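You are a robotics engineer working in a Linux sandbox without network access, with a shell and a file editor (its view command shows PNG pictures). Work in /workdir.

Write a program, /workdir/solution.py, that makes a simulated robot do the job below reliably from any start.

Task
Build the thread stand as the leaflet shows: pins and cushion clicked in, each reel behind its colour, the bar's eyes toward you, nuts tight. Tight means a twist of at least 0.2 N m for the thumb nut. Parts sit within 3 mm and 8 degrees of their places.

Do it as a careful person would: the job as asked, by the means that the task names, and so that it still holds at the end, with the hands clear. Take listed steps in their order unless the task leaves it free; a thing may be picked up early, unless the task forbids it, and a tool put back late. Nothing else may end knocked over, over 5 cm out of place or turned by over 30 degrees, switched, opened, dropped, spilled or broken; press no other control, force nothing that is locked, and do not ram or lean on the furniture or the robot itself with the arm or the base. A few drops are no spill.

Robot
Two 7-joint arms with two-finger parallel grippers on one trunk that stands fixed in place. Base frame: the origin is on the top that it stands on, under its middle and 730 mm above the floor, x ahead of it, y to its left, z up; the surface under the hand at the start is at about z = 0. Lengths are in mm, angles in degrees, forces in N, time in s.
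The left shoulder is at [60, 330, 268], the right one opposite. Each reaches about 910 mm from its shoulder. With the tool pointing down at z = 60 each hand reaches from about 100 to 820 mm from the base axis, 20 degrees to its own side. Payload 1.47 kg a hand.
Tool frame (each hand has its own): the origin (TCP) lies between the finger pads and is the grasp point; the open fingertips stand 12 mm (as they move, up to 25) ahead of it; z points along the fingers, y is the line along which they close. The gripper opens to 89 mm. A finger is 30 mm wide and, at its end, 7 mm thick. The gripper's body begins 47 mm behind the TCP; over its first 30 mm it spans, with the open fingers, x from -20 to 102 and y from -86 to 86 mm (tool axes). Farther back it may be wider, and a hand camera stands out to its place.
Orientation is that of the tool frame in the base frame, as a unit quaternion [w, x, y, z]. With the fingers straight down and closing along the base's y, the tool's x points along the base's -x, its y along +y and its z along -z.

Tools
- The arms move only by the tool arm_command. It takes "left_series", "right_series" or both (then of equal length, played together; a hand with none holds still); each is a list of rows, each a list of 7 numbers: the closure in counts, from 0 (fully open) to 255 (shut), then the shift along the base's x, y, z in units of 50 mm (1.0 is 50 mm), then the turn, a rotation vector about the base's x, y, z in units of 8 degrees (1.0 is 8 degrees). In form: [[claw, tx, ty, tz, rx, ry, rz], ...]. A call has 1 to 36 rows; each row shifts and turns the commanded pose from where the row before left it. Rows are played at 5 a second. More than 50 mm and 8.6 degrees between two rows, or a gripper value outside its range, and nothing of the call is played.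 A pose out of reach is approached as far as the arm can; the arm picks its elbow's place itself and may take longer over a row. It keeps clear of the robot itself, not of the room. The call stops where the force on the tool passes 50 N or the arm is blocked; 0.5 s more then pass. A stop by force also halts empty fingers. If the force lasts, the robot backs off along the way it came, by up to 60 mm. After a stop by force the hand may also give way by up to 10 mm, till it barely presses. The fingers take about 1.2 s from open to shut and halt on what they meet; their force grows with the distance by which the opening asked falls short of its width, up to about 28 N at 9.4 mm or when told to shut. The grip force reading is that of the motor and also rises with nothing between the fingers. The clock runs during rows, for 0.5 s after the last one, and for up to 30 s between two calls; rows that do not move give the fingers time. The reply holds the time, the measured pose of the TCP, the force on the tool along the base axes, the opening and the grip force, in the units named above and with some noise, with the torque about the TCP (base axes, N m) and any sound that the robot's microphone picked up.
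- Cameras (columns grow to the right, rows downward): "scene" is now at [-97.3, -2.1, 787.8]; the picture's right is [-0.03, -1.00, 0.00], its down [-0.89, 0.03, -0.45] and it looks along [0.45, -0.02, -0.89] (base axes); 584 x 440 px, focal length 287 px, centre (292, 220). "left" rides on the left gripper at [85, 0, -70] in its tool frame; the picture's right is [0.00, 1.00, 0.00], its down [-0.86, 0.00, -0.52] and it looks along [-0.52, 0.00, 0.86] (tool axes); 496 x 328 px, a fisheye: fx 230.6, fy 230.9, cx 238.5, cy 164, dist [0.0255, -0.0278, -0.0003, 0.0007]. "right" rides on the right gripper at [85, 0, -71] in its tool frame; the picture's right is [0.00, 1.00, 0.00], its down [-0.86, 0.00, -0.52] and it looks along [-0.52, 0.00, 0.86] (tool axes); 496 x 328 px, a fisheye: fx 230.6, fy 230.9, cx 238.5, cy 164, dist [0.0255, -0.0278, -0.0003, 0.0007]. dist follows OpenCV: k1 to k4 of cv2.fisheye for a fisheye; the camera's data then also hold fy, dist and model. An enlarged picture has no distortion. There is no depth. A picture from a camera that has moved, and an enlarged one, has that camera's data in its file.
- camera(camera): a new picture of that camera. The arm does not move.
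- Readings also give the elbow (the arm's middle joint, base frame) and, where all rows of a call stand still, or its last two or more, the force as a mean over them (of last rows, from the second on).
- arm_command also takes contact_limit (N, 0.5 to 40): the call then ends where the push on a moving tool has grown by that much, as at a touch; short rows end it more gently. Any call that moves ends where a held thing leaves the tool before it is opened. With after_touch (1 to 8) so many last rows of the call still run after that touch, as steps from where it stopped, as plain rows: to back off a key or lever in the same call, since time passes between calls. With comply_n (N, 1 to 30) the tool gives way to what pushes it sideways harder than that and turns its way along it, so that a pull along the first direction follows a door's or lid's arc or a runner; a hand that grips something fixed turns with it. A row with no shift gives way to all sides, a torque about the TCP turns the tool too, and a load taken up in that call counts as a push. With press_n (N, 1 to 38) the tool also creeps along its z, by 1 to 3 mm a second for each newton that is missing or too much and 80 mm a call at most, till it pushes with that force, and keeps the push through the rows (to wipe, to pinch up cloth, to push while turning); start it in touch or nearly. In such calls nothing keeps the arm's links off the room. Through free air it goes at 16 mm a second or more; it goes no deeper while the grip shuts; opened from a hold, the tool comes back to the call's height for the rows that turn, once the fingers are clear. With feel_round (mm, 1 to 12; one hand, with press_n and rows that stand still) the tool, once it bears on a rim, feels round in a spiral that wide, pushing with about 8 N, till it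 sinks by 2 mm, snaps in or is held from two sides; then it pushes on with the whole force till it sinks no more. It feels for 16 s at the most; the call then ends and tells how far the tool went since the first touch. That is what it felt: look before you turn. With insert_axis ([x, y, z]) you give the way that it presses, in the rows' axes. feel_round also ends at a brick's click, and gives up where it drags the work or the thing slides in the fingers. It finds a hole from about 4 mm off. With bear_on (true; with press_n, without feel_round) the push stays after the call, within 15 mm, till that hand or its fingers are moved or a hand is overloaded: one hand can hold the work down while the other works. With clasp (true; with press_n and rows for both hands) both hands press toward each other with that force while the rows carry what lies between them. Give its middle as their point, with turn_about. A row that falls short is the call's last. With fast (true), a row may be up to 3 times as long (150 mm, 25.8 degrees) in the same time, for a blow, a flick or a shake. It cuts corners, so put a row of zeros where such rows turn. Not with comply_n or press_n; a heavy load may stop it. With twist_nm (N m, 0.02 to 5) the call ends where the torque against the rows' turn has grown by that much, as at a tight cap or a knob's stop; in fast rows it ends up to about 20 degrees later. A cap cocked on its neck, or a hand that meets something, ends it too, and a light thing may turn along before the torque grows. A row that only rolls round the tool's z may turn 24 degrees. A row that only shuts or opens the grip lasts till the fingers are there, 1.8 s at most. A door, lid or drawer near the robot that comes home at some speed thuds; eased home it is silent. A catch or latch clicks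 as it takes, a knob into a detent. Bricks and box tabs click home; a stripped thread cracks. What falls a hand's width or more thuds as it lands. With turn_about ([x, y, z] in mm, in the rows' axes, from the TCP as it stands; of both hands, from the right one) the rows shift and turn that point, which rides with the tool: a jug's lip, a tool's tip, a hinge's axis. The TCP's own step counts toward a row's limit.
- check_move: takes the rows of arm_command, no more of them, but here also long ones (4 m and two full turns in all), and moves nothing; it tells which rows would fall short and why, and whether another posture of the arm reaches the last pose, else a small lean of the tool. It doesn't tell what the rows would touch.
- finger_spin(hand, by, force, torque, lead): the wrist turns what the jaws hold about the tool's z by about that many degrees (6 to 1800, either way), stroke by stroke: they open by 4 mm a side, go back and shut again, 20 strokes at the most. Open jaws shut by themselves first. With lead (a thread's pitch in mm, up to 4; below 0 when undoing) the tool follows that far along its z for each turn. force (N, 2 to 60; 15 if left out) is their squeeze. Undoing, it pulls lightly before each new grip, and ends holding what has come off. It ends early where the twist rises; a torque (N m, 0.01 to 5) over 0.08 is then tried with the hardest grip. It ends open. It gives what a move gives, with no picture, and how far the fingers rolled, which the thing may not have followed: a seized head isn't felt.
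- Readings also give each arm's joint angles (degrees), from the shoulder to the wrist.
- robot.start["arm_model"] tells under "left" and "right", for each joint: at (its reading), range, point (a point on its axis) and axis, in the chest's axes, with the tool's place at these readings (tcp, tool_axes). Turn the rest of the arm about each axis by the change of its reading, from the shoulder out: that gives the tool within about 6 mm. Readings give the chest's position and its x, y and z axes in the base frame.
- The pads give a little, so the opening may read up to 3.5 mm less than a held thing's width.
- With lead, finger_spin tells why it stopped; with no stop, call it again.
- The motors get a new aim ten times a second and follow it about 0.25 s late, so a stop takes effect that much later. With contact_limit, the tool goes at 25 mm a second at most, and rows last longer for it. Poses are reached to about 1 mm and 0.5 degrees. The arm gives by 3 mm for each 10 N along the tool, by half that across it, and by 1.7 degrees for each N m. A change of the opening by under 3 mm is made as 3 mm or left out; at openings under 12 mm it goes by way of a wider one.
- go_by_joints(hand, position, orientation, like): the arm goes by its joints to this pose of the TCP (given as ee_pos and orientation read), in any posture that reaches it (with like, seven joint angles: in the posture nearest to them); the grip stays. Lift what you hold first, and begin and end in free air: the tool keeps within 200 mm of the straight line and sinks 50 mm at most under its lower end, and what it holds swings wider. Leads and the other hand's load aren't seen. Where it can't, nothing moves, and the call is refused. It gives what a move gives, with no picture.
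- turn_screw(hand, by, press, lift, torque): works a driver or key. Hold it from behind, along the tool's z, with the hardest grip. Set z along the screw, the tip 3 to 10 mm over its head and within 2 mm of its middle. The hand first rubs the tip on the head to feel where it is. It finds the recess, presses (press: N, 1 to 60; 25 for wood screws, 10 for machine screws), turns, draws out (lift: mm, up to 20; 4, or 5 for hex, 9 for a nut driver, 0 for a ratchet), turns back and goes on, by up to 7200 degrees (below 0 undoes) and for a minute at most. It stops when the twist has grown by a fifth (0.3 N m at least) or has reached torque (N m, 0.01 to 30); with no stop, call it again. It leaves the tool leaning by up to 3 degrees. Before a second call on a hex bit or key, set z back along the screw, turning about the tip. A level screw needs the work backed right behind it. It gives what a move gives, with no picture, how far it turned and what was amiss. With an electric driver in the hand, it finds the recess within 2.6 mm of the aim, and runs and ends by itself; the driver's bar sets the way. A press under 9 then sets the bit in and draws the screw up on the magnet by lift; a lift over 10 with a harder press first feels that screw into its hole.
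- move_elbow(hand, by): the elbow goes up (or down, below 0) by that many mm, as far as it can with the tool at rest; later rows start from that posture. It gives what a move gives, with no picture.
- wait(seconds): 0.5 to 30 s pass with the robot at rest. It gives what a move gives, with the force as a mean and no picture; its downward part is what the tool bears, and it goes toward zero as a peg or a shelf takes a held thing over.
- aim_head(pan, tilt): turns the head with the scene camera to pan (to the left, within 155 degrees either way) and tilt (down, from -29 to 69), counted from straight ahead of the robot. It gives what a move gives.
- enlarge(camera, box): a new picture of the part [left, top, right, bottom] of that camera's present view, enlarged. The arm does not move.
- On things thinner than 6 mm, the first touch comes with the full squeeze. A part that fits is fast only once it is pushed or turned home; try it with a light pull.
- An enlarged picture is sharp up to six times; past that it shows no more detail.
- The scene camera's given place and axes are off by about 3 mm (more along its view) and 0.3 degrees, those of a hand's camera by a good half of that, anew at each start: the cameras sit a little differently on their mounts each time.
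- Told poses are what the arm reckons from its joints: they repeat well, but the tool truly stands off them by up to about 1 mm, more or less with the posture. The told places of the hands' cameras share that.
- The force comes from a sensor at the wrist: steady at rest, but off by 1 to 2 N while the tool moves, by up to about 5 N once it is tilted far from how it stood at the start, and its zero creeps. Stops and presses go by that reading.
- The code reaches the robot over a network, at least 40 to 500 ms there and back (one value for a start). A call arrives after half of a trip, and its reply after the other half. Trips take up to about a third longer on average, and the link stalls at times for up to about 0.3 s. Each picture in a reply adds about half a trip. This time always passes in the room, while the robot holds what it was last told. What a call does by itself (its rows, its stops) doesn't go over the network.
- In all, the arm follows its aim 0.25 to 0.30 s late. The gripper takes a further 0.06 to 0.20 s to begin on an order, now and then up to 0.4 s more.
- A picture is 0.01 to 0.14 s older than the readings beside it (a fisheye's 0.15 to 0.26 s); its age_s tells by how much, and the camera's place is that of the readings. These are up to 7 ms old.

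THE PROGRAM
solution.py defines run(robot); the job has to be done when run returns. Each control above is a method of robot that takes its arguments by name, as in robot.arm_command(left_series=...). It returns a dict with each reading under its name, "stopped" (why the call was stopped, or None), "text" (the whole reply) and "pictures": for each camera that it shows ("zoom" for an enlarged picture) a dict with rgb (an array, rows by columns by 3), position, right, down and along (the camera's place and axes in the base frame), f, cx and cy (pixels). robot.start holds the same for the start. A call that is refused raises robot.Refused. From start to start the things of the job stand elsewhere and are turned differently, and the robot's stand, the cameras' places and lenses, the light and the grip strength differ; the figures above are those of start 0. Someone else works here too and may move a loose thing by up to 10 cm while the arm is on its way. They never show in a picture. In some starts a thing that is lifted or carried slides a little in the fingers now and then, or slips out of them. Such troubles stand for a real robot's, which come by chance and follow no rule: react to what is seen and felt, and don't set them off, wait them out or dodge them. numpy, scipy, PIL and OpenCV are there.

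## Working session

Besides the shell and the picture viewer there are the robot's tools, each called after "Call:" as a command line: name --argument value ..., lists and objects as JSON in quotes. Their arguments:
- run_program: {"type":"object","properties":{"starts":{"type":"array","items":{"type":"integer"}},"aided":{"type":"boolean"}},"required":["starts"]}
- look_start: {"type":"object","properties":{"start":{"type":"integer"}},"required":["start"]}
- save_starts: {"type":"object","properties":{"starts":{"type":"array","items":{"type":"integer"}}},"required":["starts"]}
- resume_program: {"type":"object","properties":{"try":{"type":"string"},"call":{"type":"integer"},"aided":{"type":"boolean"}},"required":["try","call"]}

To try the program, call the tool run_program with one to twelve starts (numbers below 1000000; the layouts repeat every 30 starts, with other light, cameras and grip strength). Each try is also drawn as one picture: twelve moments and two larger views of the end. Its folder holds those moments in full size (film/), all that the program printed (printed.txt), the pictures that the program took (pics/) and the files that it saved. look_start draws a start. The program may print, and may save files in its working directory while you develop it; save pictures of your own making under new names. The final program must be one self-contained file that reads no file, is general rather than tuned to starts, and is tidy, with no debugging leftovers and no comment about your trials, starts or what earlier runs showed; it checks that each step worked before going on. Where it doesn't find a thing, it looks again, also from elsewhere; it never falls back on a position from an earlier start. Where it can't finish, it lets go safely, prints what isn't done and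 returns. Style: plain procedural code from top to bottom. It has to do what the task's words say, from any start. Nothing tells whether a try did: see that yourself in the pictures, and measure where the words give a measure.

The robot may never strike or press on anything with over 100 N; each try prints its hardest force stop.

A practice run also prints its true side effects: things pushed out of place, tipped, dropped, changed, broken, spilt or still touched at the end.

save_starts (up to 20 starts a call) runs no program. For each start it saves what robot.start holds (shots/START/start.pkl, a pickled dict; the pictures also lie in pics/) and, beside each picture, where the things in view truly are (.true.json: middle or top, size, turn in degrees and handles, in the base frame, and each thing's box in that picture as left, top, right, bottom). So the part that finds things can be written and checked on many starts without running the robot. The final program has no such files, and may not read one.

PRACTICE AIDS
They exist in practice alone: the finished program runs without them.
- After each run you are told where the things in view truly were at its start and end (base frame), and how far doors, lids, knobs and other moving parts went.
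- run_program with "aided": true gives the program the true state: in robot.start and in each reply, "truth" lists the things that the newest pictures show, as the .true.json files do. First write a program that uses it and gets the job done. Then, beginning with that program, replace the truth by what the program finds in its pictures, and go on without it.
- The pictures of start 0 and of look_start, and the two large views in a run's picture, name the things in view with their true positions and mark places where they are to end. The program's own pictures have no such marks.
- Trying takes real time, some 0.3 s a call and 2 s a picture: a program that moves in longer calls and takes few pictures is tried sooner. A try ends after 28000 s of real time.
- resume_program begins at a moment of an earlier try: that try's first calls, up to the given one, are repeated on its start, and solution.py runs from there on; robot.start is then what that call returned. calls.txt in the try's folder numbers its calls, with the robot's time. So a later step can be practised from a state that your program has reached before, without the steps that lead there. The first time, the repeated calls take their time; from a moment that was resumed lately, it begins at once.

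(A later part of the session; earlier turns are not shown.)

Call:
run_program --starts '[226,227,228,229,230,231,232,233,234,235,236,237]' --aided true

```text
start 226: the program ran to its end; ended at 1447 s after 523 calls; force stops 0; side effects: none; picture: runs/037_start226/film.png
truly, at the start (base frame, mm): thread stand base middle [352.0, 6.0, 64.0], turned -98.0 degrees; cotton reel middle [375.0, 223.0, 30.0], turned 0.0 degrees; cotton reel middle [315.0, 287.0, 30.0], turned 0.0 degrees; cotton reel middle [435.0, 223.0, 30.0], turned 0.0 degrees; cotton reel middle [315.0, 223.0, 30.0], turned 0.0 degrees; cotton reel middle [435.0, 287.0, 30.0], turned 0.0 degrees; cotton reel middle [375.0, 287.0, 30.0], turned 0.0 degrees; thimble middle [392.0, -391.0, 11.0], turned 108.0 degrees; guide bar middle [405.0, -220.0, 20.0], turned 0.0 degrees; reel pin middle [300.0, -265.0, 45.0], turned 0.0 degrees; reel pin middle [300.0, -310.0, 45.0], turned 0.0 degrees; reel pin middle [335.0, -265.0, 45.0], turned 0.0 degrees; reel pin middle [335.0, -310.0, 45.0], turned 0.0 degrees; reel pin middle [370.0, -265.0, 45.0], turned 0.0 degrees; reel pin middle [370.0, -310.0, 45.0], turned 0.0 degrees; pin cushion middle [419.0, -288.0, 30.0], turned 0.0 degrees
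truly, at the end (base frame, mm): thread stand base middle [239.0, 2.0, 64.0], turned -91.0 degrees; cotton reel middle [212.0, 109.0, 43.0], turned -107.0 degrees; cotton reel middle [211.0, 67.0, 43.0], turned -54.0 degrees; cotton reel middle [209.0, 23.0, 43.0], turned -66.0 degrees; cotton reel middle [209.0, -20.0, 43.0], turned -66.0 degrees; cotton reel middle [207.0, -63.0, 43.0], turned -90.0 degrees; cotton reel middle [207.0, -105.0, 43.0], turned -66.0 degrees; thimble middle [280.0, -44.0, 27.0], turned -64.0 degrees; guide bar middle [277.0, 1.0, 111.0], turned -92.0 degrees; reel pin middle [212.0, 110.0, 42.0], turned -142.0 degrees; reel pin middle [210.0, 67.0, 42.0], turned 78.0 degrees; reel pin middle [209.0, 24.0, 42.0], turned 127.0 degrees; reel pin middle [208.0, -19.0, 42.0], turned 41.0 degrees; reel pin middle [207.0, -62.0, 42.0], turned 2.0 degrees; reel pin middle [206.0, -105.0, 42.0], turned 63.0 degrees; pin cushion middle [282.0, 41.0, 27.0], turned 30.0 degrees
The thread stand is built.

start 227: the program ran to its end; ended at 1281 s after 484 calls; force stops 0; side effects: none; picture: runs/037_start227/film.png
truly, at the start (base frame, mm): thread stand base middle [330.0, 118.0, 64.0], turned 18.0 degrees; cotton reel middle [377.0, 317.0, 30.0], turned 5.0 degrees; cotton reel middle [312.0, 375.0, 30.0], turned 5.0 degrees; cotton reel middle [437.0, 322.0, 30.0], turned 5.0 degrees; cotton reel middle [317.0, 311.0, 30.0], turned 5.0 degrees; cotton reel middle [431.0, 386.0, 30.0], turned 5.0 degrees; cotton reel middle [372.0, 381.0, 30.0], turned 5.0 degrees; thimble middle [475.0, -188.0, 17.0], turned 0.0 degrees; guide bar middle [405.0, -120.0, 20.0], turned 0.0 degrees; reel pin middle [300.0, -165.0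, 45.0], turned 0.0 degrees; reel pin middle [300.0, -210.0, 45.0], turned 0.0 degrees; reel pin middle [335.0, -165.0, 45.0], turned 0.0 degrees; reel pin middle [335.0, -210.0, 45.0], turned 0.0 degrees; reel pin middle [370.0, -165.0, 45.0], turned 0.0 degrees; reel pin middle [370.0, -210.0, 45.0], turned 0.0 degrees; pin cushion middle [419.0, -188.0, 30.0], turned 0.0 degrees
truly, at the end (base frame, mm): thread stand base middle [322.0, 88.0, 64.0], turned -88.0 degrees; cotton reel middle [287.0, 193.0, 43.0], turned -115.0 degrees; cotton reel middle [290.0, 150.0, 43.0], turned -170.0 degrees; cotton reel middle [291.0, 107.0, 43.0], turned -67.0 degrees; cotton reel middle [292.0, 65.0, 43.0], turned -85.0 degrees; cotton reel middle [294.0, 21.0, 43.0], turned -97.0 degrees; cotton reel middle [297.0, -21.0, 43.0], turned -80.0 degrees; thimble middle [366.0, 46.0, 27.0], turned 29.0 degrees; guide bar middle [360.0, 90.0, 111.0], turned -88.0 degrees; reel pin middle [290.0, 151.0, 42.0], turned 103.0 degrees; reel pin middle [288.0, 194.0, 42.0], turned 142.0 degrees; reel pin middle [293.0, 65.0, 42.0], turned 66.0 degrees; reel pin middle [291.0, 108.0, 42.0], turned 13.0 degrees; reel pin middle [296.0, -21.0, 42.0], turned 47.0 degrees; reel pin middle [295.0, 22.0, 42.0], turned 6.0 degrees; pin cushion middle [363.0, 129.0, 27.0], turned 22.0 degrees
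The thread stand is built.

start 228: the program ran to its end; ended at 1342 s after 480 calls; force stops 0; side effects: none; picture: runs/037_start228/film.png
truly, at the start (base frame, mm): thread stand base middle [417.0, -3.0, 64.0], turned -102.0 degrees; cotton reel middle [375.0, 223.0, 30.0], turned 0.0 degrees; cotton reel middle [315.0, 287.0, 30.0], turned 0.0 degrees; cotton reel middle [435.0, 223.0, 30.0], turned 0.0 degrees; cotton reel middle [315.0, 223.0, 30.0], turned 0.0 degrees; cotton reel middle [435.0, 287.0, 30.0], turned 0.0 degrees; cotton reel middle [375.0, 287.0, 30.0], turned 0.0 degrees; thimble middle [415.0, -368.0, 11.0], turned 135.0 degrees; guide bar middle [405.0, -220.0, 20.0], turned 0.0 degrees; reel pin middle [300.0, -265.0, 45.0], turned 0.0 degrees; reel pin middle [300.0, -310.0, 45.0], turned 0.0 degrees; reel pin middle [335.0, -265.0, 45.0], turned 0.0 degrees; reel pin middle [335.0, -310.0, 45.0], turned 0.0 degrees; reel pin middle [370.0, -265.0, 45.0], turned 0.0 degrees; reel pin middle [370.0, -310.0, 45.0], turned 0.0 degrees; pin cushion middle [419.0, -288.0, 30.0], turned 0.0 degrees
truly, at the end (base frame, mm): thread stand base middle [255.0, -6.0, 64.0], turned -92.0 degrees; cotton reel middle [229.0, 102.0, 43.0], turned -107.0 degrees; cotton reel middle [228.0, 59.0, 43.0], turned -52.0 degrees; cotton reel middle [226.0, 16.0, 43.0], turned -59.0 degrees; cotton reel middle [224.0, -28.0, 43.0], turned -124.0 degrees; cotton reel middle [223.0, -70.0, 43.0], turned -90.0 degrees; cotton reel middle [222.0, -114.0, 43.0], turned -126.0 degrees; thimble middle [296.0, -52.0, 27.0], turned -171.0 degrees; guide bar middle [294.0, -7.0, 111.0], turned -92.0 degrees; reel pin middle [227.0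, 59.0, 42.0], turned 97.0 degrees; reel pin middle [228.0, 102.0, 42.0], turned 109.0 degrees; reel pin middle [224.0, -27.0, 42.0], turned 67.0 degrees; reel pin middle [226.0, 16.0, 42.0], turned 94.0 degrees; reel pin middle [222.0, -113.0, 42.0], turned 44.0 degrees; reel pin middle [223.0, -70.0, 42.0], turned 2.0 degrees; pin cushion middle [298.0, 32.0, 27.0], turned 30.0 degrees
The thread stand is built.

start 229: the program ran to its end; ended at 1361 s after 511 calls; force stops 0; side effects: none; picture: runs/037_start229/film.png
truly, at the start (base frame, mm): thread stand base middle [315.0, -9.0, 64.0], turned 169.0 degrees; cotton reel middle [325.0, 173.0, 30.0], turned 0.0 degrees; cotton reel middle [265.0, 237.0, 30.0], turned 0.0 degrees; cotton reel middle [385.0, 173.0, 30.0], turned 0.0 degrees; cotton reel middle [265.0, 173.0, 30.0], turned 0.0 degrees; cotton reel middle [385.0, 237.0, 30.0], turned 0.0 degrees; cotton reel middle [325.0, 237.0, 30.0], turned 0.0 degrees; thimble middle [339.0, -438.0, 9.0], turned -173.0 degrees; guide bar middle [355.0, -270.0, 20.0], turned 0.0 degrees; reel pin middle [250.0, -315.0, 45.0], turned 0.0 degrees; reel pin middle [250.0, -360.0, 45.0], turned 0.0 degrees; reel pin middle [285.0, -315.0, 45.0], turned 0.0 degrees; reel pin middle [285.0, -360.0, 45.0], turned 0.0 degrees; reel pin middle [320.0, -315.0, 45.0], turned 0.0 degrees; reel pin middle [320.0, -360.0, 45.0], turned 0.0 degrees; pin cushion middle [369.0, -338.0, 30.0], turned 0.0 degrees
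truly, at the end (base frame, mm): thread stand base middle [281.0, -58.0, 64.0], turned -92.0 degrees; cotton reel middle [255.0, 51.0, 43.0], turned -107.0 degrees; cotton reel middle [253.0, 7.0, 43.0], turned -59.0 degrees; cotton reel middle [252.0, -36.0, 43.0], turned -59.0 degrees; cotton reel middle [250.0, -79.0, 43.0], turned -61.0 degrees; cotton reel middle [249.0, -121.0, 43.0], turned -84.0 degrees; cotton reel middle [247.0, -164.0, 43.0], turned -59.0 degrees; thimble middle [322.0, -105.0, 27.0], turned -104.0 degrees; guide bar middle [319.0, -60.0, 111.0], turned -92.0 degrees; reel pin middle [255.0, 51.0, 42.0], turned 160.0 degrees; reel pin middle [253.0, 8.0, 42.0], turned -48.0 degrees; reel pin middle [252.0, -35.0, 42.0], turned 6.0 degrees; reel pin middle [250.0, -78.0, 42.0], turned 35.0 degrees; reel pin middle [247.0, -164.0, 42.0], turned 101.0 degrees; reel pin middle [248.0, -121.0, 42.0], turned -5.0 degrees; pin cushion middle [324.0, -20.0, 27.0], turned 43.0 degrees
The thread stand is built.

start 230: the program ran to its end; ended at 1309 s after 478 calls; force stops 0; side effects: none; picture: runs/037_start230/film.png
truly, at the start (base frame, mm): thread stand base middle [251.0, 23.0, 64.0], turned 92.0 degrees; cotton reel middle [274.0, 225.0, 30.0], turned -4.0 degrees; cotton reel middle [219.0, 293.0, 30.0], turned -4.0 degrees; cotton reel middle [334.0, 220.0, 30.0], turned -4.0 degrees; cotton reel middle [214.0, 229.0, 30.0], turned -4.0 degrees; cotton reel middle [339.0, 284.0, 30.0], turned -4.0 degrees; cotton reel middle [279.0, 289.0, 30.0], turned -4.0 degrees; thimble middle [285.0, -396.0, 11.0], turned -133.0 degrees; guide bar middle [305.0, -220.0, 20.0], turned 0.0 degrees; reel pin middle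 [200.0, -265.0, 45.0], turned 0.0 degrees; reel pin middle [200.0, -310.0, 45.0], turned 0.0 degrees; reel pin middle [235.0, -265.0, 45.0], turned 0.0 degrees; reel pin middle [235.0, -310.0, 45.0], turned 0.0 degrees; reel pin middle [270.0, -265.0, 45.0], turned 0.0 degrees; reel pin middle [270.0, -310.0, 45.0], turned 0.0 degrees; pin cushion middle [319.0, -288.0, 30.0], turned 0.0 degrees
truly, at the end (base frame, mm): thread stand base middle [241.0, 4.0, 64.0], turned -92.0 degrees; cotton reel middle [213.0, 112.0, 43.0], turned -104.0 degrees; cotton reel middle [213.0, 70.0, 43.0], turned -66.0 degrees; cotton reel middle [212.0, 26.0, 43.0], turned -58.0 degrees; cotton reel middle [210.0, -17.0, 43.0], turned -73.0 degrees; cotton reel middle [209.0, -60.0, 43.0], turned -95.0 degrees; cotton reel middle [208.0, -102.0, 43.0], turned -70.0 degrees; thimble middle [282.0, -42.0, 27.0], turned -67.0 degrees; guide bar middle [279.0, 3.0, 111.0], turned -92.0 degrees; reel pin middle [213.0, 69.0, 42.0], turned -101.0 degrees; reel pin middle [214.0, 112.0, 42.0], turned -168.0 degrees; reel pin middle [211.0, 26.0, 42.0], turned -58.0 degrees; reel pin middle [210.0, -17.0, 42.0], turned -31.0 degrees; reel pin middle [209.0, -60.0, 42.0], turned -2.0 degrees; reel pin middle [207.0, -103.0, 42.0], turned 62.0 degrees; pin cushion middle [284.0, 43.0, 27.0], turned 30.0 degrees
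The thread stand is built.

start 231: the program ran to its end; ended at 1360 s after 460 calls; force stops 0; side effects: none; picture: runs/037_start231/film.png
truly, at the start (base frame, mm): thread stand base middle [334.0, -101.0, 64.0], turned 163.0 degrees; cotton reel middle [375.0, 173.0, 30.0], turned 0.0 degrees; cotton reel middle [315.0, 237.0, 30.0], turned 0.0 degrees; cotton reel middle [435.0, 173.0, 30.0], turned 0.0 degrees; cotton reel middle [315.0, 173.0, 30.0], turned 0.0 degrees; cotton reel middle [435.0, 237.0, 30.0], turned 0.0 degrees; cotton reel middle [375.0, 237.0, 30.0], turned 0.0 degrees; thimble middle [371.0, -448.0, 11.0], turned 147.0 degrees; guide bar middle [405.0, -270.0, 20.0], turned 0.0 degrees; reel pin middle [300.0, -315.0, 45.0], turned 0.0 degrees; reel pin middle [300.0, -360.0, 45.0], turned 0.0 degrees; reel pin middle [335.0, -315.0, 45.0], turned 0.0 degrees; reel pin middle [335.0, -360.0, 45.0], turned 0.0 degrees; reel pin middle [370.0, -315.0, 45.0], turned 0.0 degrees; reel pin middle [370.0, -360.0, 45.0], turned 0.0 degrees; pin cushion middle [419.0, -338.0, 30.0], turned 0.0 degrees
truly, at the end (base frame, mm): thread stand base middle [268.0, -40.0, 64.0], turned -92.0 degrees; cotton reel middle [241.0, 68.0, 43.0], turned -108.0 degrees; cotton reel middle [240.0, 25.0, 43.0], turned -60.0 degrees; cotton reel middle [239.0, -17.0, 43.0], turned -53.0 degrees; cotton reel middle [237.0, -61.0, 43.0], turned -67.0 degrees; cotton reel middle [236.0, -104.0, 43.0], turned -84.0 degrees; cotton reel middle [235.0, -147.0, 43.0], turned -120.0 degrees; thimble middle [308.0, -87.0, 27.0], turned -148.0 degrees; guide bar middle [307.0, -40.0, 111.0], turned -92.0 degrees; reel pin middle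 [240.0, 25.0, 42.0], turned 90.0 degrees; reel pin middle [241.0, 69.0, 42.0], turned 127.0 degrees; reel pin middle [239.0, -17.0, 42.0], turned 128.0 degrees; reel pin middle [237.0, -60.0, 42.0], turned 35.0 degrees; reel pin middle [235.0, -146.0, 42.0], turned 61.0 degrees; reel pin middle [236.0, -103.0, 42.0], turned 138.0 degrees; pin cushion middle [311.0, -1.0, 27.0], turned 43.0 degrees
The thread stand is built.

start 232: the program ran to its end; ended at 1281 s after 480 calls; force stops 0; side effects: none; picture: runs/037_start232/film.png
truly, at the start (base frame, mm): thread stand base middle [346.0, -6.0, 64.0], turned -138.0 degrees; cotton reel middle [375.0, 223.0, 30.0], turned 0.0 degrees; cotton reel middle [315.0, 287.0, 30.0], turned 0.0 degrees; cotton reel middle [435.0, 223.0, 30.0], turned 0.0 degrees; cotton reel middle [315.0, 223.0, 30.0], turned 0.0 degrees; cotton reel middle [435.0, 287.0, 30.0], turned 0.0 degrees; cotton reel middle [375.0, 287.0, 30.0], turned 0.0 degrees; thimble middle [390.0, -388.0, 11.0], turned 19.0 degrees; guide bar middle [411.0, -205.0, 19.0], turned -10.0 degrees; reel pin middle [300.0, -265.0, 45.0], turned 0.0 degrees; reel pin middle [300.0, -310.0, 45.0], turned 0.0 degrees; reel pin middle [335.0, -265.0, 45.0], turned 0.0 degrees; reel pin middle [335.0, -310.0, 45.0], turned 0.0 degrees; reel pin middle [370.0, -265.0, 45.0], turned 0.0 degrees; reel pin middle [370.0, -310.0, 45.0], turned 0.0 degrees; pin cushion middle [419.0, -288.0, 30.0], turned 0.0 degrees
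truly, at the end (base frame, mm): thread stand base middle [240.0, -1.0, 64.0], turned -92.0 degrees; cotton reel middle [212.0, 107.0, 43.0], turned -107.0 degrees; cotton reel middle [211.0, 64.0, 43.0], turned -113.0 degrees; cotton reel middle [210.0, 21.0, 43.0], turned -60.0 degrees; cotton reel middle [208.0, -22.0, 43.0], turned -77.0 degrees; cotton reel middle [208.0, -65.0, 43.0], turned -90.0 degrees; cotton reel middle [206.0, -108.0, 43.0], turned -126.0 degrees; thimble middle [281.0, -47.0, 27.0], turned 80.0 degrees; guide bar middle [278.0, -1.0, 111.0], turned -92.0 degrees; reel pin middle [213.0, 107.0, 42.0], turned 26.0 degrees; reel pin middle [212.0, 64.0, 42.0], turned 78.0 degrees; reel pin middle [209.0, -22.0, 42.0], turned 67.0 degrees; reel pin middle [210.0, 21.0, 42.0], turned 100.0 degrees; reel pin middle [206.0, -108.0, 42.0], turned 83.0 degrees; reel pin middle [208.0, -65.0, 42.0], turned 42.0 degrees; pin cushion middle [283.0, 38.0, 27.0], turned 30.0 degrees
The thread stand is built.

start 233: the program ran to its end; ended at 1324 s after 509 calls; force stops 0; side effects: none; picture: runs/037_start233/film.png
truly, at the start (base frame, mm): thread stand base middle [288.0, -64.0, 64.0], turned 122.0 degrees; cotton reel middle [322.0, 176.0, 30.0], turned -1.0 degrees; cotton reel middle [263.0, 241.0, 30.0], turned -1.0 degrees; cotton reel middle [382.0, 176.0, 30.0], turned -1.0 degrees; cotton reel middle [262.0, 177.0, 30.0], turned -1.0 degrees; cotton reel middle [393.0, 239.0, 30.0], turned -10.0 degrees; cotton reel middle [323.0, 240.0, 30.0], turned -1.0 degrees; thimble middle [271.0, -451.0, 11.0], turned -102.0 degrees; guide bar middle [355.0, -270.0, 20.0], turned 0.0 degrees; reel pin middle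 [250.0, -315.0, 45.0], turned 0.0 degrees; reel pin middle [250.0, -360.0, 45.0], turned 0.0 degrees; reel pin middle [285.0, -315.0, 45.0], turned 0.0 degrees; reel pin middle [285.0, -360.0, 45.0], turned 0.0 degrees; reel pin middle [320.0, -315.0, 45.0], turned 0.0 degrees; reel pin middle [320.0, -360.0, 45.0], turned 0.0 degrees; pin cushion middle [369.0, -338.0, 30.0], turned 0.0 degrees
truly, at the end (base frame, mm): thread stand base middle [267.0, -38.0, 64.0], turned -92.0 degrees; cotton reel middle [240.0, 70.0, 43.0], turned -108.0 degrees; cotton reel middle [239.0, 27.0, 43.0], turned -11.0 degrees; cotton reel middle [238.0, -16.0, 43.0], turned -44.0 degrees; cotton reel middle [237.0, -59.0, 43.0], turned -67.0 degrees; cotton reel middle [236.0, -103.0, 43.0], turned -94.0 degrees; cotton reel middle [235.0, -145.0, 43.0], turned -54.0 degrees; thimble middle [308.0, -85.0, 27.0], turned -30.0 degrees; guide bar middle [306.0, -39.0, 111.0], turned -92.0 degrees; reel pin middle [239.0, 27.0, 42.0], turned -58.0 degrees; reel pin middle [240.0, 70.0, 42.0], turned -170.0 degrees; reel pin middle [238.0, -16.0, 42.0], turned 8.0 degrees; reel pin middle [237.0, -59.0, 42.0], turned 43.0 degrees; reel pin middle [236.0, -102.0, 42.0], turned 89.0 degrees; reel pin middle [235.0, -145.0, 42.0], turned 99.0 degrees; pin cushion middle [311.0, 0.0, 27.0], turned 43.0 degrees
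The thread stand is built.

start 234: the program ran to its end; ended at 1787 s after 1067 calls; force stops 0; side effects: none; picture: runs/037_start234/film.png
truly, at the start (base frame, mm): thread stand base middle [284.0, -83.0, 64.0], turned -20.0 degrees; cotton reel middle [325.0, 173.0, 30.0], turned 0.0 degrees; cotton reel middle [265.0, 237.0, 30.0], turned 0.0 degrees; cotton reel middle [385.0, 173.0, 30.0], turned 0.0 degrees; cotton reel middle [265.0, 173.0, 30.0], turned 0.0 degrees; cotton reel middle [385.0, 237.0, 30.0], turned 0.0 degrees; cotton reel middle [325.0, 237.0, 30.0], turned 0.0 degrees; thimble middle [364.0, -432.0, 9.0], turned 1.0 degrees; guide bar middle [355.0, -270.0, 20.0], turned 0.0 degrees; reel pin middle [250.0, -315.0, 45.0], turned 0.0 degrees; reel pin middle [250.0, -360.0, 45.0], turned 0.0 degrees; reel pin middle [285.0, -315.0, 45.0], turned 0.0 degrees; reel pin middle [285.0, -360.0, 45.0], turned 0.0 degrees; reel pin middle [320.0, -315.0, 45.0], turned 0.0 degrees; reel pin middle [320.0, -360.0, 45.0], turned 0.0 degrees; pin cushion middle [369.0, -338.0, 30.0], turned 0.0 degrees
truly, at the end (base frame, mm): thread stand base middle [277.0, -49.0, 64.0], turned -88.0 degrees; cotton reel middle [244.0, 57.0, 43.0], turned -101.0 degrees; cotton reel middle [245.0, 14.0, 43.0], turned -52.0 degrees; cotton reel middle [248.0, -29.0, 43.0], turned -39.0 degrees; cotton reel middle [248.0, -72.0, 43.0], turned -68.0 degrees; cotton reel middle [250.0, -115.0, 43.0], turned -77.0 degrees; cotton reel middle [251.0, -158.0, 43.0], turned -53.0 degrees; thimble middle [321.0, -92.0, 27.0], turned 51.0 degrees; guide bar middle [316.0, -47.0, 111.0], turned -88.0 degrees; reel pin middle [244.0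, 58.0, 42.0], turned 156.0 degrees; reel pin middle [245.0, 15.0, 42.0], turned -30.0 degrees; reel pin middle [247.0, -28.0, 42.0], turned 7.0 degrees; reel pin middle [248.0, -71.0, 42.0], turned 34.0 degrees; reel pin middle [249.0, -114.0, 42.0], turned 89.0 degrees; reel pin middle [251.0, -157.0, 42.0], turned 64.0 degrees; pin cushion middle [318.0, -7.0, 27.0], turned 49.0 degrees
Not done: nut, nut

start 235: the program ran to its end; ended at 1280 s after 487 calls; force stops 0; side effects: none; picture: runs/037_start235/film.png
truly, at the start (base frame, mm): thread stand base middle [336.0, -29.0, 64.0], turned -153.0 degrees; cotton reel middle [375.0, 223.0, 30.0], turned 0.0 degrees; cotton reel middle [315.0, 287.0, 30.0], turned 0.0 degrees; cotton reel middle [435.0, 223.0, 30.0], turned 0.0 degrees; cotton reel middle [315.0, 223.0, 30.0], turned 0.0 degrees; cotton reel middle [435.0, 287.0, 30.0], turned 0.0 degrees; cotton reel middle [375.0, 287.0, 30.0], turned 0.0 degrees; thimble middle [369.0, -392.0, 11.0], turned -84.0 degrees; guide bar middle [405.0, -220.0, 20.0], turned 0.0 degrees; reel pin middle [300.0, -265.0, 45.0], turned 0.0 degrees; reel pin middle [300.0, -310.0, 45.0], turned 0.0 degrees; reel pin middle [335.0, -265.0, 45.0], turned 0.0 degrees; reel pin middle [335.0, -310.0, 45.0], turned 0.0 degrees; reel pin middle [370.0, -265.0, 45.0], turned 0.0 degrees; reel pin middle [370.0, -310.0, 45.0], turned 0.0 degrees; pin cushion middle [419.0, -288.0, 30.0], turned 0.0 degrees
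truly, at the end (base frame, mm): thread stand base middle [240.0, 3.0, 64.0], turned -91.0 degrees; cotton reel middle [212.0, 111.0, 43.0], turned -108.0 degrees; cotton reel middle [212.0, 68.0, 43.0], turned -53.0 degrees; cotton reel middle [210.0, 25.0, 43.0], turned -65.0 degrees; cotton reel middle [210.0, -18.0, 43.0], turned -65.0 degrees; cotton reel middle [209.0, -61.0, 43.0], turned -97.0 degrees; cotton reel middle [207.0, -103.0, 43.0], turned -53.0 degrees; thimble middle [281.0, -42.0, 27.0], turned -24.0 degrees; guide bar middle [278.0, 2.0, 111.0], turned -91.0 degrees; reel pin middle [212.0, 111.0, 42.0], turned 21.0 degrees; reel pin middle [211.0, 68.0, 42.0], turned 78.0 degrees; reel pin middle [209.0, -18.0, 42.0], turned 66.0 degrees; reel pin middle [210.0, 25.0, 42.0], turned 105.0 degrees; reel pin middle [208.0, -61.0, 42.0], turned 1.0 degrees; reel pin middle [207.0, -104.0, 42.0], turned 63.0 degrees; pin cushion middle [283.0, 42.0, 27.0], turned 30.0 degrees
The thread stand is built.

start 236: the program ran to its end; ended at 1230 s after 483 calls; force stops 0; side effects: none; picture: runs/037_start236/film.png
truly, at the start (base frame, mm): thread stand base middle [343.0, -3.0, 64.0], turned -126.0 degrees; cotton reel middle [375.0, 223.0, 30.0], turned 0.0 degrees; cotton reel middle [315.0, 287.0, 30.0], turned 0.0 degrees; cotton reel middle [435.0, 223.0, 30.0], turned 0.0 degrees; cotton reel middle [315.0, 223.0, 30.0], turned 0.0 degrees; cotton reel middle [435.0, 287.0, 30.0], turned 0.0 degrees; cotton reel middle [375.0, 287.0, 30.0], turned 0.0 degrees; thimble middle [433.0, -377.0, 11.0], turned -152.0 degrees; guide bar middle [405.0, -220.0, 20.0], turned 0.0 degrees; reel pin middle [300.0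, -265.0, 45.0], turned 0.0 degrees; reel pin middle [300.0, -310.0, 45.0], turned 0.0 degrees; reel pin middle [335.0, -265.0, 45.0], turned 0.0 degrees; reel pin middle [335.0, -310.0, 45.0], turned 0.0 degrees; reel pin middle [370.0, -265.0, 45.0], turned 0.0 degrees; reel pin middle [370.0, -310.0, 45.0], turned 0.0 degrees; pin cushion middle [419.0, -288.0, 30.0], turned 0.0 degrees
truly, at the end (base frame, mm): thread stand base middle [240.0, 6.0, 64.0], turned -91.0 degrees; cotton reel middle [212.0, 114.0, 43.0], turned -106.0 degrees; cotton reel middle [212.0, 71.0, 43.0], turned -53.0 degrees; cotton reel middle [210.0, 27.0, 43.0], turned -60.0 degrees; cotton reel middle [209.0, -15.0, 43.0], turned -77.0 degrees; cotton reel middle [208.0, -58.0, 43.0], turned -90.0 degrees; cotton reel middle [208.0, -101.0, 43.0], turned -66.0 degrees; thimble middle [282.0, -39.0, 27.0], turned -50.0 degrees; guide bar middle [279.0, 5.0, 111.0], turned -91.0 degrees; reel pin middle [213.0, 114.0, 42.0], turned 27.0 degrees; reel pin middle [212.0, 71.0, 42.0], turned 78.0 degrees; reel pin middle [211.0, 28.0, 42.0], turned 100.0 degrees; reel pin middle [210.0, -15.0, 42.0], turned 42.0 degrees; reel pin middle [209.0, -58.0, 42.0], turned 2.0 degrees; reel pin middle [208.0, -101.0, 42.0], turned 98.0 degrees; pin cushion middle [283.0, 45.0, 27.0], turned 30.0 degrees
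The thread stand is built.

start 237: the program ran to its end; ended at 1391 s after 451 calls; force stops 0; side effects: none; picture: runs/037_start237/film.png
truly, at the start (base frame, mm): thread stand base middle [315.0, -10.0, 64.0], turned -159.0 degrees; cotton reel middle [326.0, 170.0, 30.0], turned 3.0 degrees; cotton reel middle [263.0, 231.0, 30.0], turned 3.0 degrees; cotton reel middle [386.0, 173.0, 30.0], turned 3.0 degrees; cotton reel middle [266.0, 167.0, 30.0], turned 3.0 degrees; cotton reel middle [382.0, 237.0, 30.0], turned 3.0 degrees; cotton reel middle [323.0, 234.0, 30.0], turned 3.0 degrees; thimble middle [426.0, -439.0, 11.0], turned 167.0 degrees; guide bar middle [355.0, -270.0, 20.0], turned 0.0 degrees; reel pin middle [250.0, -315.0, 45.0], turned 0.0 degrees; reel pin middle [250.0, -360.0, 45.0], turned 0.0 degrees; reel pin middle [285.0, -315.0, 45.0], turned 0.0 degrees; reel pin middle [285.0, -360.0, 45.0], turned 0.0 degrees; reel pin middle [320.0, -315.0, 45.0], turned 0.0 degrees; reel pin middle [320.0, -360.0, 45.0], turned 0.0 degrees; pin cushion middle [369.0, -338.0, 30.0], turned 0.0 degrees
truly, at the end (base frame, mm): thread stand base middle [273.0, -43.0, 64.0], turned -92.0 degrees; cotton reel middle [247.0, 65.0, 43.0], turned -82.0 degrees; cotton reel middle [246.0, 23.0, 43.0], turned -55.0 degrees; cotton reel middle [245.0, -20.0, 43.0], turned -57.0 degrees; cotton reel middle [243.0, -64.0, 43.0], turned -68.0 degrees; cotton reel middle [242.0, -107.0, 43.0], turned -80.0 degrees; cotton reel middle [241.0, -150.0, 43.0], turned -50.0 degrees; thimble middle [314.0, -90.0, 27.0], turned -133.0 degrees; guide bar middle [312.0, -43.0, 111.0], turned -92.0 degrees; reel pin middle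 [247.0, 66.0, 42.0], turned 150.0 degrees; reel pin middle [246.0, 23.0, 42.0], turned -14.0 degrees; reel pin middle [244.0, -20.0, 42.0], turned 8.0 degrees; reel pin middle [243.0, -63.0, 42.0], turned 36.0 degrees; reel pin middle [240.0, -149.0, 42.0], turned 65.0 degrees; reel pin middle [241.0, -106.0, 42.0], turned 138.0 degrees; pin cushion middle [317.0, -4.0, 27.0], turned 44.0 degrees
The thread stand is built.
```

```bash
cd /workdir; dev/s.sh '037*'; grep -n "=== fill" runs/037_start234/log.txt | tail -12; cat dev/v.sh
```

```text
037_start226 pi@97 pi@117 pi@138 pi@160 pi@181 pi@202 re@224 re@245 re@265 re@285 re@308 re@330 th!FAIL@368[Thp] th@410 cu@430 ba@467[sH] nu@494 nu@520 
037_start227 pi@112 pi@133 pi@153 pi@174 pi@195 pi@216 re@237 re@281[p] re@303 re@323 re@345 re@364 th@385 cu@406 ba@429[i] nu@456 nu@481 
037_start228 pi@90 pi@110 pi@132 pi@153 pi@173 pi@193 re@213 re@234 re@255 re@303[p] re@325 re@348 th@387 cu@408 ba@430 nu@453 nu@477 
037_start229 pi@108 pi@129 pi@149 pi@169 pi@190 pi@212 re@233 re@254 re@275 re@296 re@319 re@340 th@401[U] cu@423 ba@459[sH] nu@485 nu@508 
037_start230 pi@110 pi@130 pi@150 pi@174 pi@195 pi@214 re@236 re@257 re@278 re@298 re@319 re@347[i] th@370 cu@390 ba@426[sH] nu@451 nu@475 
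037_start231 pi@110 pi@131 pi@151 pi@172 pi@191 pi@213 re@236 re@258 re@281 re@303 re@325 re@346 th@369 cu@390 ba@412 nu@435 nu@457 
037_start232 pi@95 pi@116 pi@137 pi@160 pi@183 pi@205 re@228 re@273[p] re@294 re@314 re@336 re@357 th@378 cu@401 ba@428[i] nu@454 nu@477 
037_start233 pi@112 pi@132 pi@153 pi@174 pi@195 pi@217 re@237 re@282[p] re@302 re@331[i] re@353 re@374 th@411 cu@434 ba@458[i] nu@480 nu@506 
037_start234 pi@98 pi@118 pi@137 pi@157 pi@177 pi@200 re@223 re@244 re@265 re@286 re@308 re@331 th@396[U] cu@420 ba@445[i] nu!FAIL@485[Thp] nu!FAIL@536[pp] nu!FAIL@618[ppp] nu!FAIL@695[ppp] nu!FAIL@882[ppppppp] nu!FAIL@1064[ppppppp] 
037_start235 pi@95 pi@116 pi@138 pi@159 pi@179 pi@202 re@224 re@244 re@265 re@314[h] re@335 re@357 th@379 cu@399 ba@437[sH] nu@460 nu@484 
037_start236 pi@92 pi@115 pi@137 pi@158 pi@181 pi@201 re@221 re@243 re@265 re@286 re@307 re@329 th@374[p] cu@394 ba@430[sH] nu@456 nu@480 
037_start237 pi@97 pi@118 pi@138 pi@161 pi@184 pi@203 re@225 re@246 re@268 re@289 re@309 re@330 th@351 cu@374 ba@398 nu@423 nu@448 
391:=== fill True reel [ 21.5 -30.   42. ] call 286
421:=== fill True reel [ 64.5 -30.   42. ] call 308
452:=== fill True reel [107.5 -30.   42. ] call 331
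535:=== fill True thimble [45. 42. 27.] call 396
566:=== fill True cushion [-40.  42.  27.] call 420
601:=== fill True bar [  0.  42. 111.] call 445
652:=== fill False nut [-115.   42.  125.] call 485
716:=== fill False nut [115.  42. 125.] call 536
820:=== fill False nut [-115.   42.  125.] call 618
916:=== fill False nut [115.  42. 125.] call 695
1153:=== fill False nut [-115.   42.  125.] call 882
1378:=== fill False nut [115.  42. 125.] call 1064
#!/bin/bash
# v.sh RUN FROMCALL TOCALL [width] : compact log by call numbers, without routine lines
f=$(ls -d /workdir/runs/$1)/log.txt
a=$(grep -nE "^ *$2 " $f | head -1 | cut -d: -f1); b=$(grep -nE "^ *$3 " $f | head -1 | cut -d: -f1); b=${b:-99999}
sed -n "$a,${b}p" $f | sed -E 's/ J3 [-0-9]+ J7 [-0-9]+ E\[[^]]*\]//g; s/array//g; s/ +/ /g; s/\[ /[/g; s/stopped in row [0-9]+ \((left|right) hand\): //g; s/<place_part//; s/<look_closely//; s/ d\[[^]]*\]//; s/ m0.00//; s/tilt 0.0 yaw 0.0 //; s/it sank and bears again, or is held from two sides/SANK/; s/the (right|left) tool went since the first touch/went/; s/^( ?[0-9]+) [0-9.]+ /\1 /; s/\.\,/,/g; s/\.\]/]/g' | grep -vE "set_gap.*\] $|rise<.*\] $|^ S |enl |go_ travel<.*\] $|settle<.*\] $|find_base|pick True|arm travel.*\] $|^ sits True" | cut -c1-${4:-170}
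```

View /workdir/runs/037_start234/film.png

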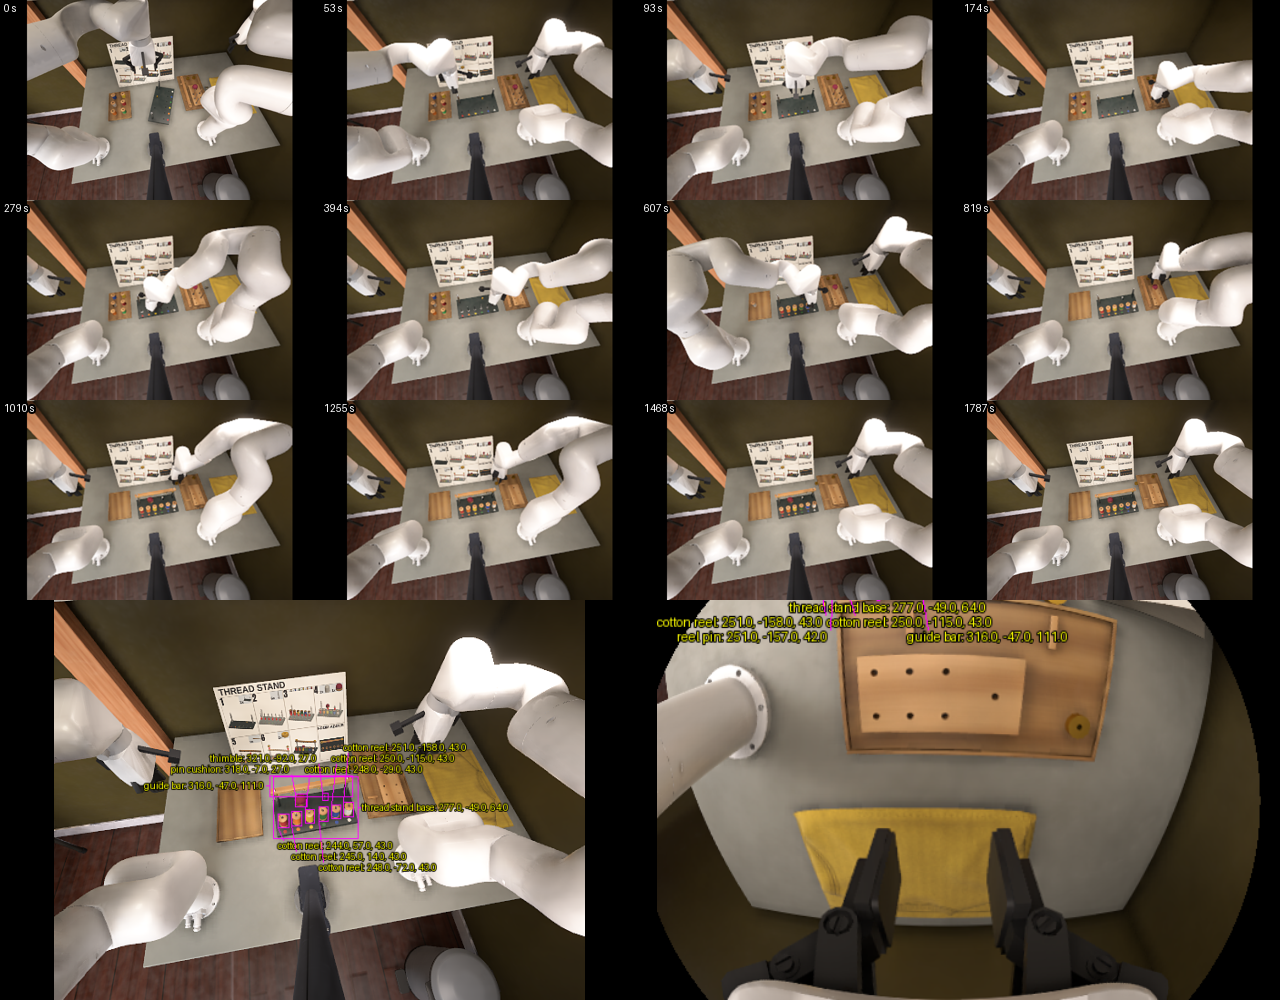

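```bash
cd /workdir; dev/v.sh 037_start234 445 620 230
```

```text
 part_in True bar [319.6 -46.9 111.3] tilt 0.0 yaw -88.0 sc 0.67 d [0.4 -0.2 0.2] T (([316, -47, 111]), -88.0, 0)
=== fill True bar [0. 42. 111] call 445
 near nut [464.9 -314.6 13.9] sc 0.86 [0.24, 0.99] was [465.2 -314. 14. ] 0.90 tilt 0 T None
451 arm take | r [465. -314. 56.6] y125.9 g40.0 F[-0.1 -0.3 -0.3] 
452 arm take | r [465.2 -313.9 35.6] y125.9 g40.0 F[-0.4 -0.5 0.2] touch 
453 arm take | r [465.6 -313.8 36.5] y125.9 g40.0 F[-0.2 -0.2 -0.3] 
455 arm lift | r [465.2 -313.9 50.7] y125.9 g26.4 F[-0.1 -0.2 -1. ] 
457 go_ travel<bring | r [418.3 -63.8 206.8] y-171.5 g0.0 F[-6. 7.9 -0.3] stopped (right hand): the held thing left the tool ['heard: thud']
 held False nut off [0.2 0. 22.6] tilt -0.1 lean -0.4 sc 0.14 Toff [0. 0. 0] Ttilt None
 SEEN nut [([435.0, -221.0, 14.0], 0, 0.89)] T []
 part_in False nut [315.7 69.2 134. ] tilt 0.0 yaw -88.2 sc 0.05 d [0.2 1.1 9.1] T None
 near nut [437.3 -219.8 8.4] sc 0.88 [0.16, 0.94] was [434.5 -221.3 14. ] 0.89 tilt 0 T None
482 arm take | r [437.4 -220.7 51.1] y-179.9 g38.9 F[0.1 -0.5 0. ] 
485 arm take | r [437. -219.5 35.1] y-179.9 g38.9 F[-0.2 -0.3 0.1] touch 
 pick False nut
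=== fill False nut [-115. 42. 125] call 485
 SEEN nut [([434.0, -221.0, 14.0], 0, 0.89)] T []
 near nut [437.2 -219.9 7.9] sc 0.84 [0.26, 1.03] was [434.4 -221. 14. ] 0.89 tilt 0 T None
509 arm take | r [437.2 -220.1 50.7] y-174.0 g38.9 F[0. 0. -0.3] 
510 arm take | r [437.8 -219.7 36.9] y-174.0 g38.9 F[0.1 0.6 0.7] touch 
 pick False nut
 SEEN nut [([434.0, -221.0, 14.0], 0, 0.89)] T []
 near nut [437.2 -219.6 8.3] sc 0.84 [0.31, 1.07] was [434.5 -220.9 14. ] 0.89 tilt 0 T None
534 arm take | r [437.1 -220.4 51.2] y-126.0 g38.9 F[0.2 -0.2 -0.1] 
536 arm take | r [436.2 -220.6 35.9] y-126.0 g38.9 F[0.2 0.4 0.8] touch 
 pick False nut
=== fill False nut [115. 42. 125] call 536
 SEEN nut [([435.0, -221.0, 14.0], 0, 0.78)] T []
 part_in False nut [315.7 69.2 133.9] tilt 0.0 yaw -88.2 sc 0.04 d [0.2 1.1 8.9] T None
 near nut [437.2 -219.7 7.8] sc 0.86 [0.29, 1.02] was [434.7 -220.7 14. ] 0.78 tilt 0 T None
561 arm take | r [437.5 -220.6 50.2] y-174.3 g38.9 F[-0.1 0. 0. ] 
564 arm take | r [436.9 -219. 37.5] y-173.8 g38.9 F[-0.3 0.1 1.1] touch 
 pick False nut
 SEEN nut [([434.0, -221.0, 14.0], 0, 0.76)] T []
 part_in False nut [315.7 69.2 134.1] tilt 0.0 yaw -88.2 sc 0.04 d [0.2 1.1 9.1] T None
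 near nut [437.1 -219.3 8.1] sc 0.83 [0.31, 1.06] was [434.1 -221.1 14. ] 0.76 tilt 0 T None
589 arm take | r [436.4 -220.3 50.1] y-125.9 g38.9 F[-0.1 -0.1 0. ] 
591 arm take | r [437.5 -219.7 35.8] y-125.9 g38.9 F[-0.6 -0.1 1. ] touch 
 pick False nut
 SEEN nut [([435.0, -220.0, 14.0], 0, 0.77)] T []
 part_in False nut [315.8 69.2 134. ] tilt 0.0 yaw -88.2 sc 0.05 d [0.2 1.1 9. ] T None
 near nut [437.3 -219.8 8.2] sc 0.78 [0.2, 0.93] was [434.9 -220.5 14. ] 0.77 tilt 0 T None
616 arm take | r [436.9 -220.1 51.3] y137.8 g38.9 F[0. -0.4 -0.2] 
618 arm take | r [436.5 -220.1 38. ] y137.8 g39.1 F[-0.2 -0.4 1. ] touch 
 pick False nut
=== fill False nut [-115. 42. 125] call 618
```

```bash
cd /workdir; sed -n 602,652p runs/037_start234/log.txt | cut -c1-220 | grep -E "enl|S |near"; cat dev/t57.py; dev/v.sh 037_start234 618 1064 200 | grep -E "SEEN|near|touch" | awk 'NR%1==0' | cut -c1-130 | tail -32
```

```text
450  926.3 enl look_closely<take right p106  
    near nut [ 464.9 -314.6   13.9] tilt 0.0 yaw 0.0 sc 0.86 m0.00 [0.24, 0.99] was [ 465.2 -314.    14. ] 0.90 tilt 0 T None
458  938.1 enl measure_held right p107  
461  942.7 enl table_pictures<survey scene p108  
462  942.7 enl table_pictures<survey scene p109  
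463  942.7 enl table_pictures<survey scene p110  
464  942.7 enl survey left p111  
465  942.7 enl survey right p112  
466  942.7 enl survey scene p113  
467  942.7 enl survey scene p114  
468  942.7 enl survey scene p115  
469  942.7 enl survey scene p116  
470  942.7 enl survey scene p117  
471  942.7 enl survey scene p118  
472  942.7 enl survey scene p119  
473  942.7 enl survey scene p120  
474  942.7 enl survey scene p121  
475  942.7 enl survey scene p122  
    S nut [ 465.3 -361.1   14. ] tilt 0.0 yaw 0.0 sc 0.90 m0.90 [0.28, 1.03]
    S nut [ 434.5 -221.3   14. ] tilt 0.0 yaw 0.0 sc 0.89 m0.89 [0.3, 1.09]
476  942.7 enl part_in scene p123  
481  969.0 enl look_closely<take right p124  
    near nut [ 437.3 -219.8    8.4] tilt 0.0 yaw 0.0 sc 0.88 m0.00 [0.16, 0.94] was [ 434.5 -221.3   14. ] 0.89 tilt 0 T None
exec(open('/workdir/dev/dv.py').read())
ims=[]
for n in sys.argv[1:]:
    p=load(n); ims.append(p['rgb'][:,:,::-1].astype(np.uint8)); print(n,p['rgb'].shape)
mont(ims,cols=min(3,len(ims)),cell=600)
 near nut [436.8 -218.8 8.2] sc 0.84 [0.33, 1.05] was [433.2 -217.3 14. ] 0.77 tilt 0 T None
803 arm take | r [436.4 -218.6 35.9] y-84.2 g39.1 F[-0.1 0. 0.6] touch 
 SEEN nut [([433.0, -217.0, 14.0], 0, 0.77)] T []
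 near nut [437. -219.9 8.5] sc 0.78 [0.3, 1.07] was [433.2 -217.3 14. ] 0.77 tilt 0 T None
829 arm take | r [436.5 -219.1 35.9] y90.0 g38.9 F[-0.8 -0.1 0.9] touch 
 SEEN nut [([433.0, -217.0, 14.0], 0, 0.75)] T []
 near nut [437.4 -219.5 7.6] sc 0.78 [0.33, 1.1] was [433.2 -217.3 14. ] 0.75 tilt 0 T None
856 arm take | r [438. -219.7 36. ] y47.9 g38.9 F[0.3 0. -0.4] touch 
 SEEN nut [([433.0, -217.0, 14.0], 0, 0.8)] T []
 near nut [437.6 -219. 8.1] sc 0.87 [0.3, 1.03] was [433.3 -217. 14. ] 0.80 tilt 0 T None
882 arm take | r [435.9 -219.4 37.7] y180.0 g38.9 F[-0.2 -0.1 0.9] touch 
 SEEN nut [([435.0, -220.0, 14.0], 0, 0.77)] T []
 near nut [437.5 -218.8 7.8] sc 0.84 [0.29, 1.05] was [434.5 -219.5 14. ] 0.77 tilt 0 T None
907 arm take | r [437.5 -219. 38.1] y-174.0 g38.9 F[0.5 0.3 0.8] touch 
 SEEN nut [([433.0, -217.0, 14.0], 0, 0.75)] T []
 near nut [437.4 -218.3 8.3] sc 0.85 [0.31, 1.06] was [433.3 -216.7 14. ] 0.75 tilt 0 T None
932 arm take | r [436.5 -218.6 36.1] y-126.3 g38.9 F[-0.6 0.3 1.2] touch 
 SEEN nut [([433.0, -216.0, 14.0], 0, 0.78)] T []
 near nut [437.7 -218.4 7.9] sc 0.79 [0.18, 0.92] was [433.3 -216.3 14. ] 0.78 tilt 0 T None
959 arm take | r [437.9 -218.2 38. ] y138.1 g38.9 F[0.8 -0.1 0. ] touch 
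 SEEN nut [([433.0, -216.0, 14.0], 0, 0.78)] T []
 near nut [437.2 -218.1 7.9] sc 0.84 [0.34, 1.07] was [433.4 -216.3 14. ] 0.78 tilt 0 T None
985 arm take | r [437.6 -218.3 35.6] y-83.9 g38.9 F[0.3 0. 0.7] touch 
 SEEN nut [([433.0, -216.0, 14.0], 0, 0.79)] T []
 near nut [437.6 -218.8 8.1] sc 0.79 [0.29, 1.07] was [433.4 -216.2 14. ] 0.79 tilt 0 T None
1011 arm take | r [438.3 -218.2 35.9] y89.8 g38.9 F[0.3 0.2 0.4] touch 
 SEEN nut [([433.0, -216.0, 14.0], 0, 0.77)] T []
 near nut [437.4 -218.5 7.8] sc 0.76 [0.33, 1.1] was [433.4 -216.2 14. ] 0.77 tilt 0 T None
1038 arm take | r [436.4 -218.3 35.9] y48.0 g38.9 F[-0.7 0. 1.6] touch 
 SEEN nut [([434.0, -216.0, 14.0], 0, 0.77)] T []
 near nut [437.8 -217.7 7.8] sc 0.87 [0.28, 1.03] was [433.5 -215.9 14. ] 0.77 tilt 0 T None
1064 arm take | r [438. -218.2 37.8] y180.0 g39.1 F[0. -0.5 0.8] touch 
```

```bash
cd /workdir; sed -n 1,12p dev/dv.py | cut -c1-200; grep -E "enl look_closely" runs/037_start234/log.txt | tail -22 | head -5; python dev/t57.py 037_start234/p106 037_start234/p124 037_start234/p140 037_start234/p156 037_start234/p173 037_start234/p112
```

```text
import sys,pickle,glob,time,numpy as np,cv2
for _f in sorted(glob.glob('/workdir/src/[a-z]_*.py')): exec(compile(open(_f).read(),_f,'exec'))
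np.set_printoptions(precision=2,suppress=True,linewidth=170)
def conv(raw,c=None):
    A=np.array([raw['right'],raw['down'],raw['along']],float).T; e=np.array(raw['position'],float)
    if c is not None: e=e+A@c[:3]; A=A@spin(c[3:6])
    return dict(rgb=raw['rgb'].astype(np.float32),eye=e,axes=A,f=raw['f'],centre=np.array([raw['cx'],raw['cy']],float),fields={},fingers=None,camera='scene',tcp=raw.get('tcp'))
def load(n,c=None):
    p=pickle.load(open('/workdir/runs/'+n+'.pkl','rb'))
    if 'eye' not in p: return conv(p,c)
    p['rgb']=p['rgb'].astype(np.float32); n=p['name']; p.setdefault('camera',n); p.setdefault('fingers',(*p['tcp'][n],p['gap'][n]) if n in SIDE else None); return p
def truth(pic,name): return [(np.array(t['centre'],float),t['yaw'],t['tilt']) for t in (pic['truth'] or []) if t['name']==name]
508 1005.5 enl look_closely<take right p140  
533 1038.4 enl look_closely<take right p156  
560 1073.2 enl look_closely<take right p173  
588 1108.7 enl look_closely<take right p190  
615 1145.0 enl look_closely<take right p207  
037_start234/p106 (496, 496, 3)
037_start234/p124 (496, 496, 3)
037_start234/p140 (496, 496, 3)
037_start234/p156 (496, 496, 3)
037_start234/p173 (496, 496, 3)
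037_start234/p112 (496, 496, 3)
```

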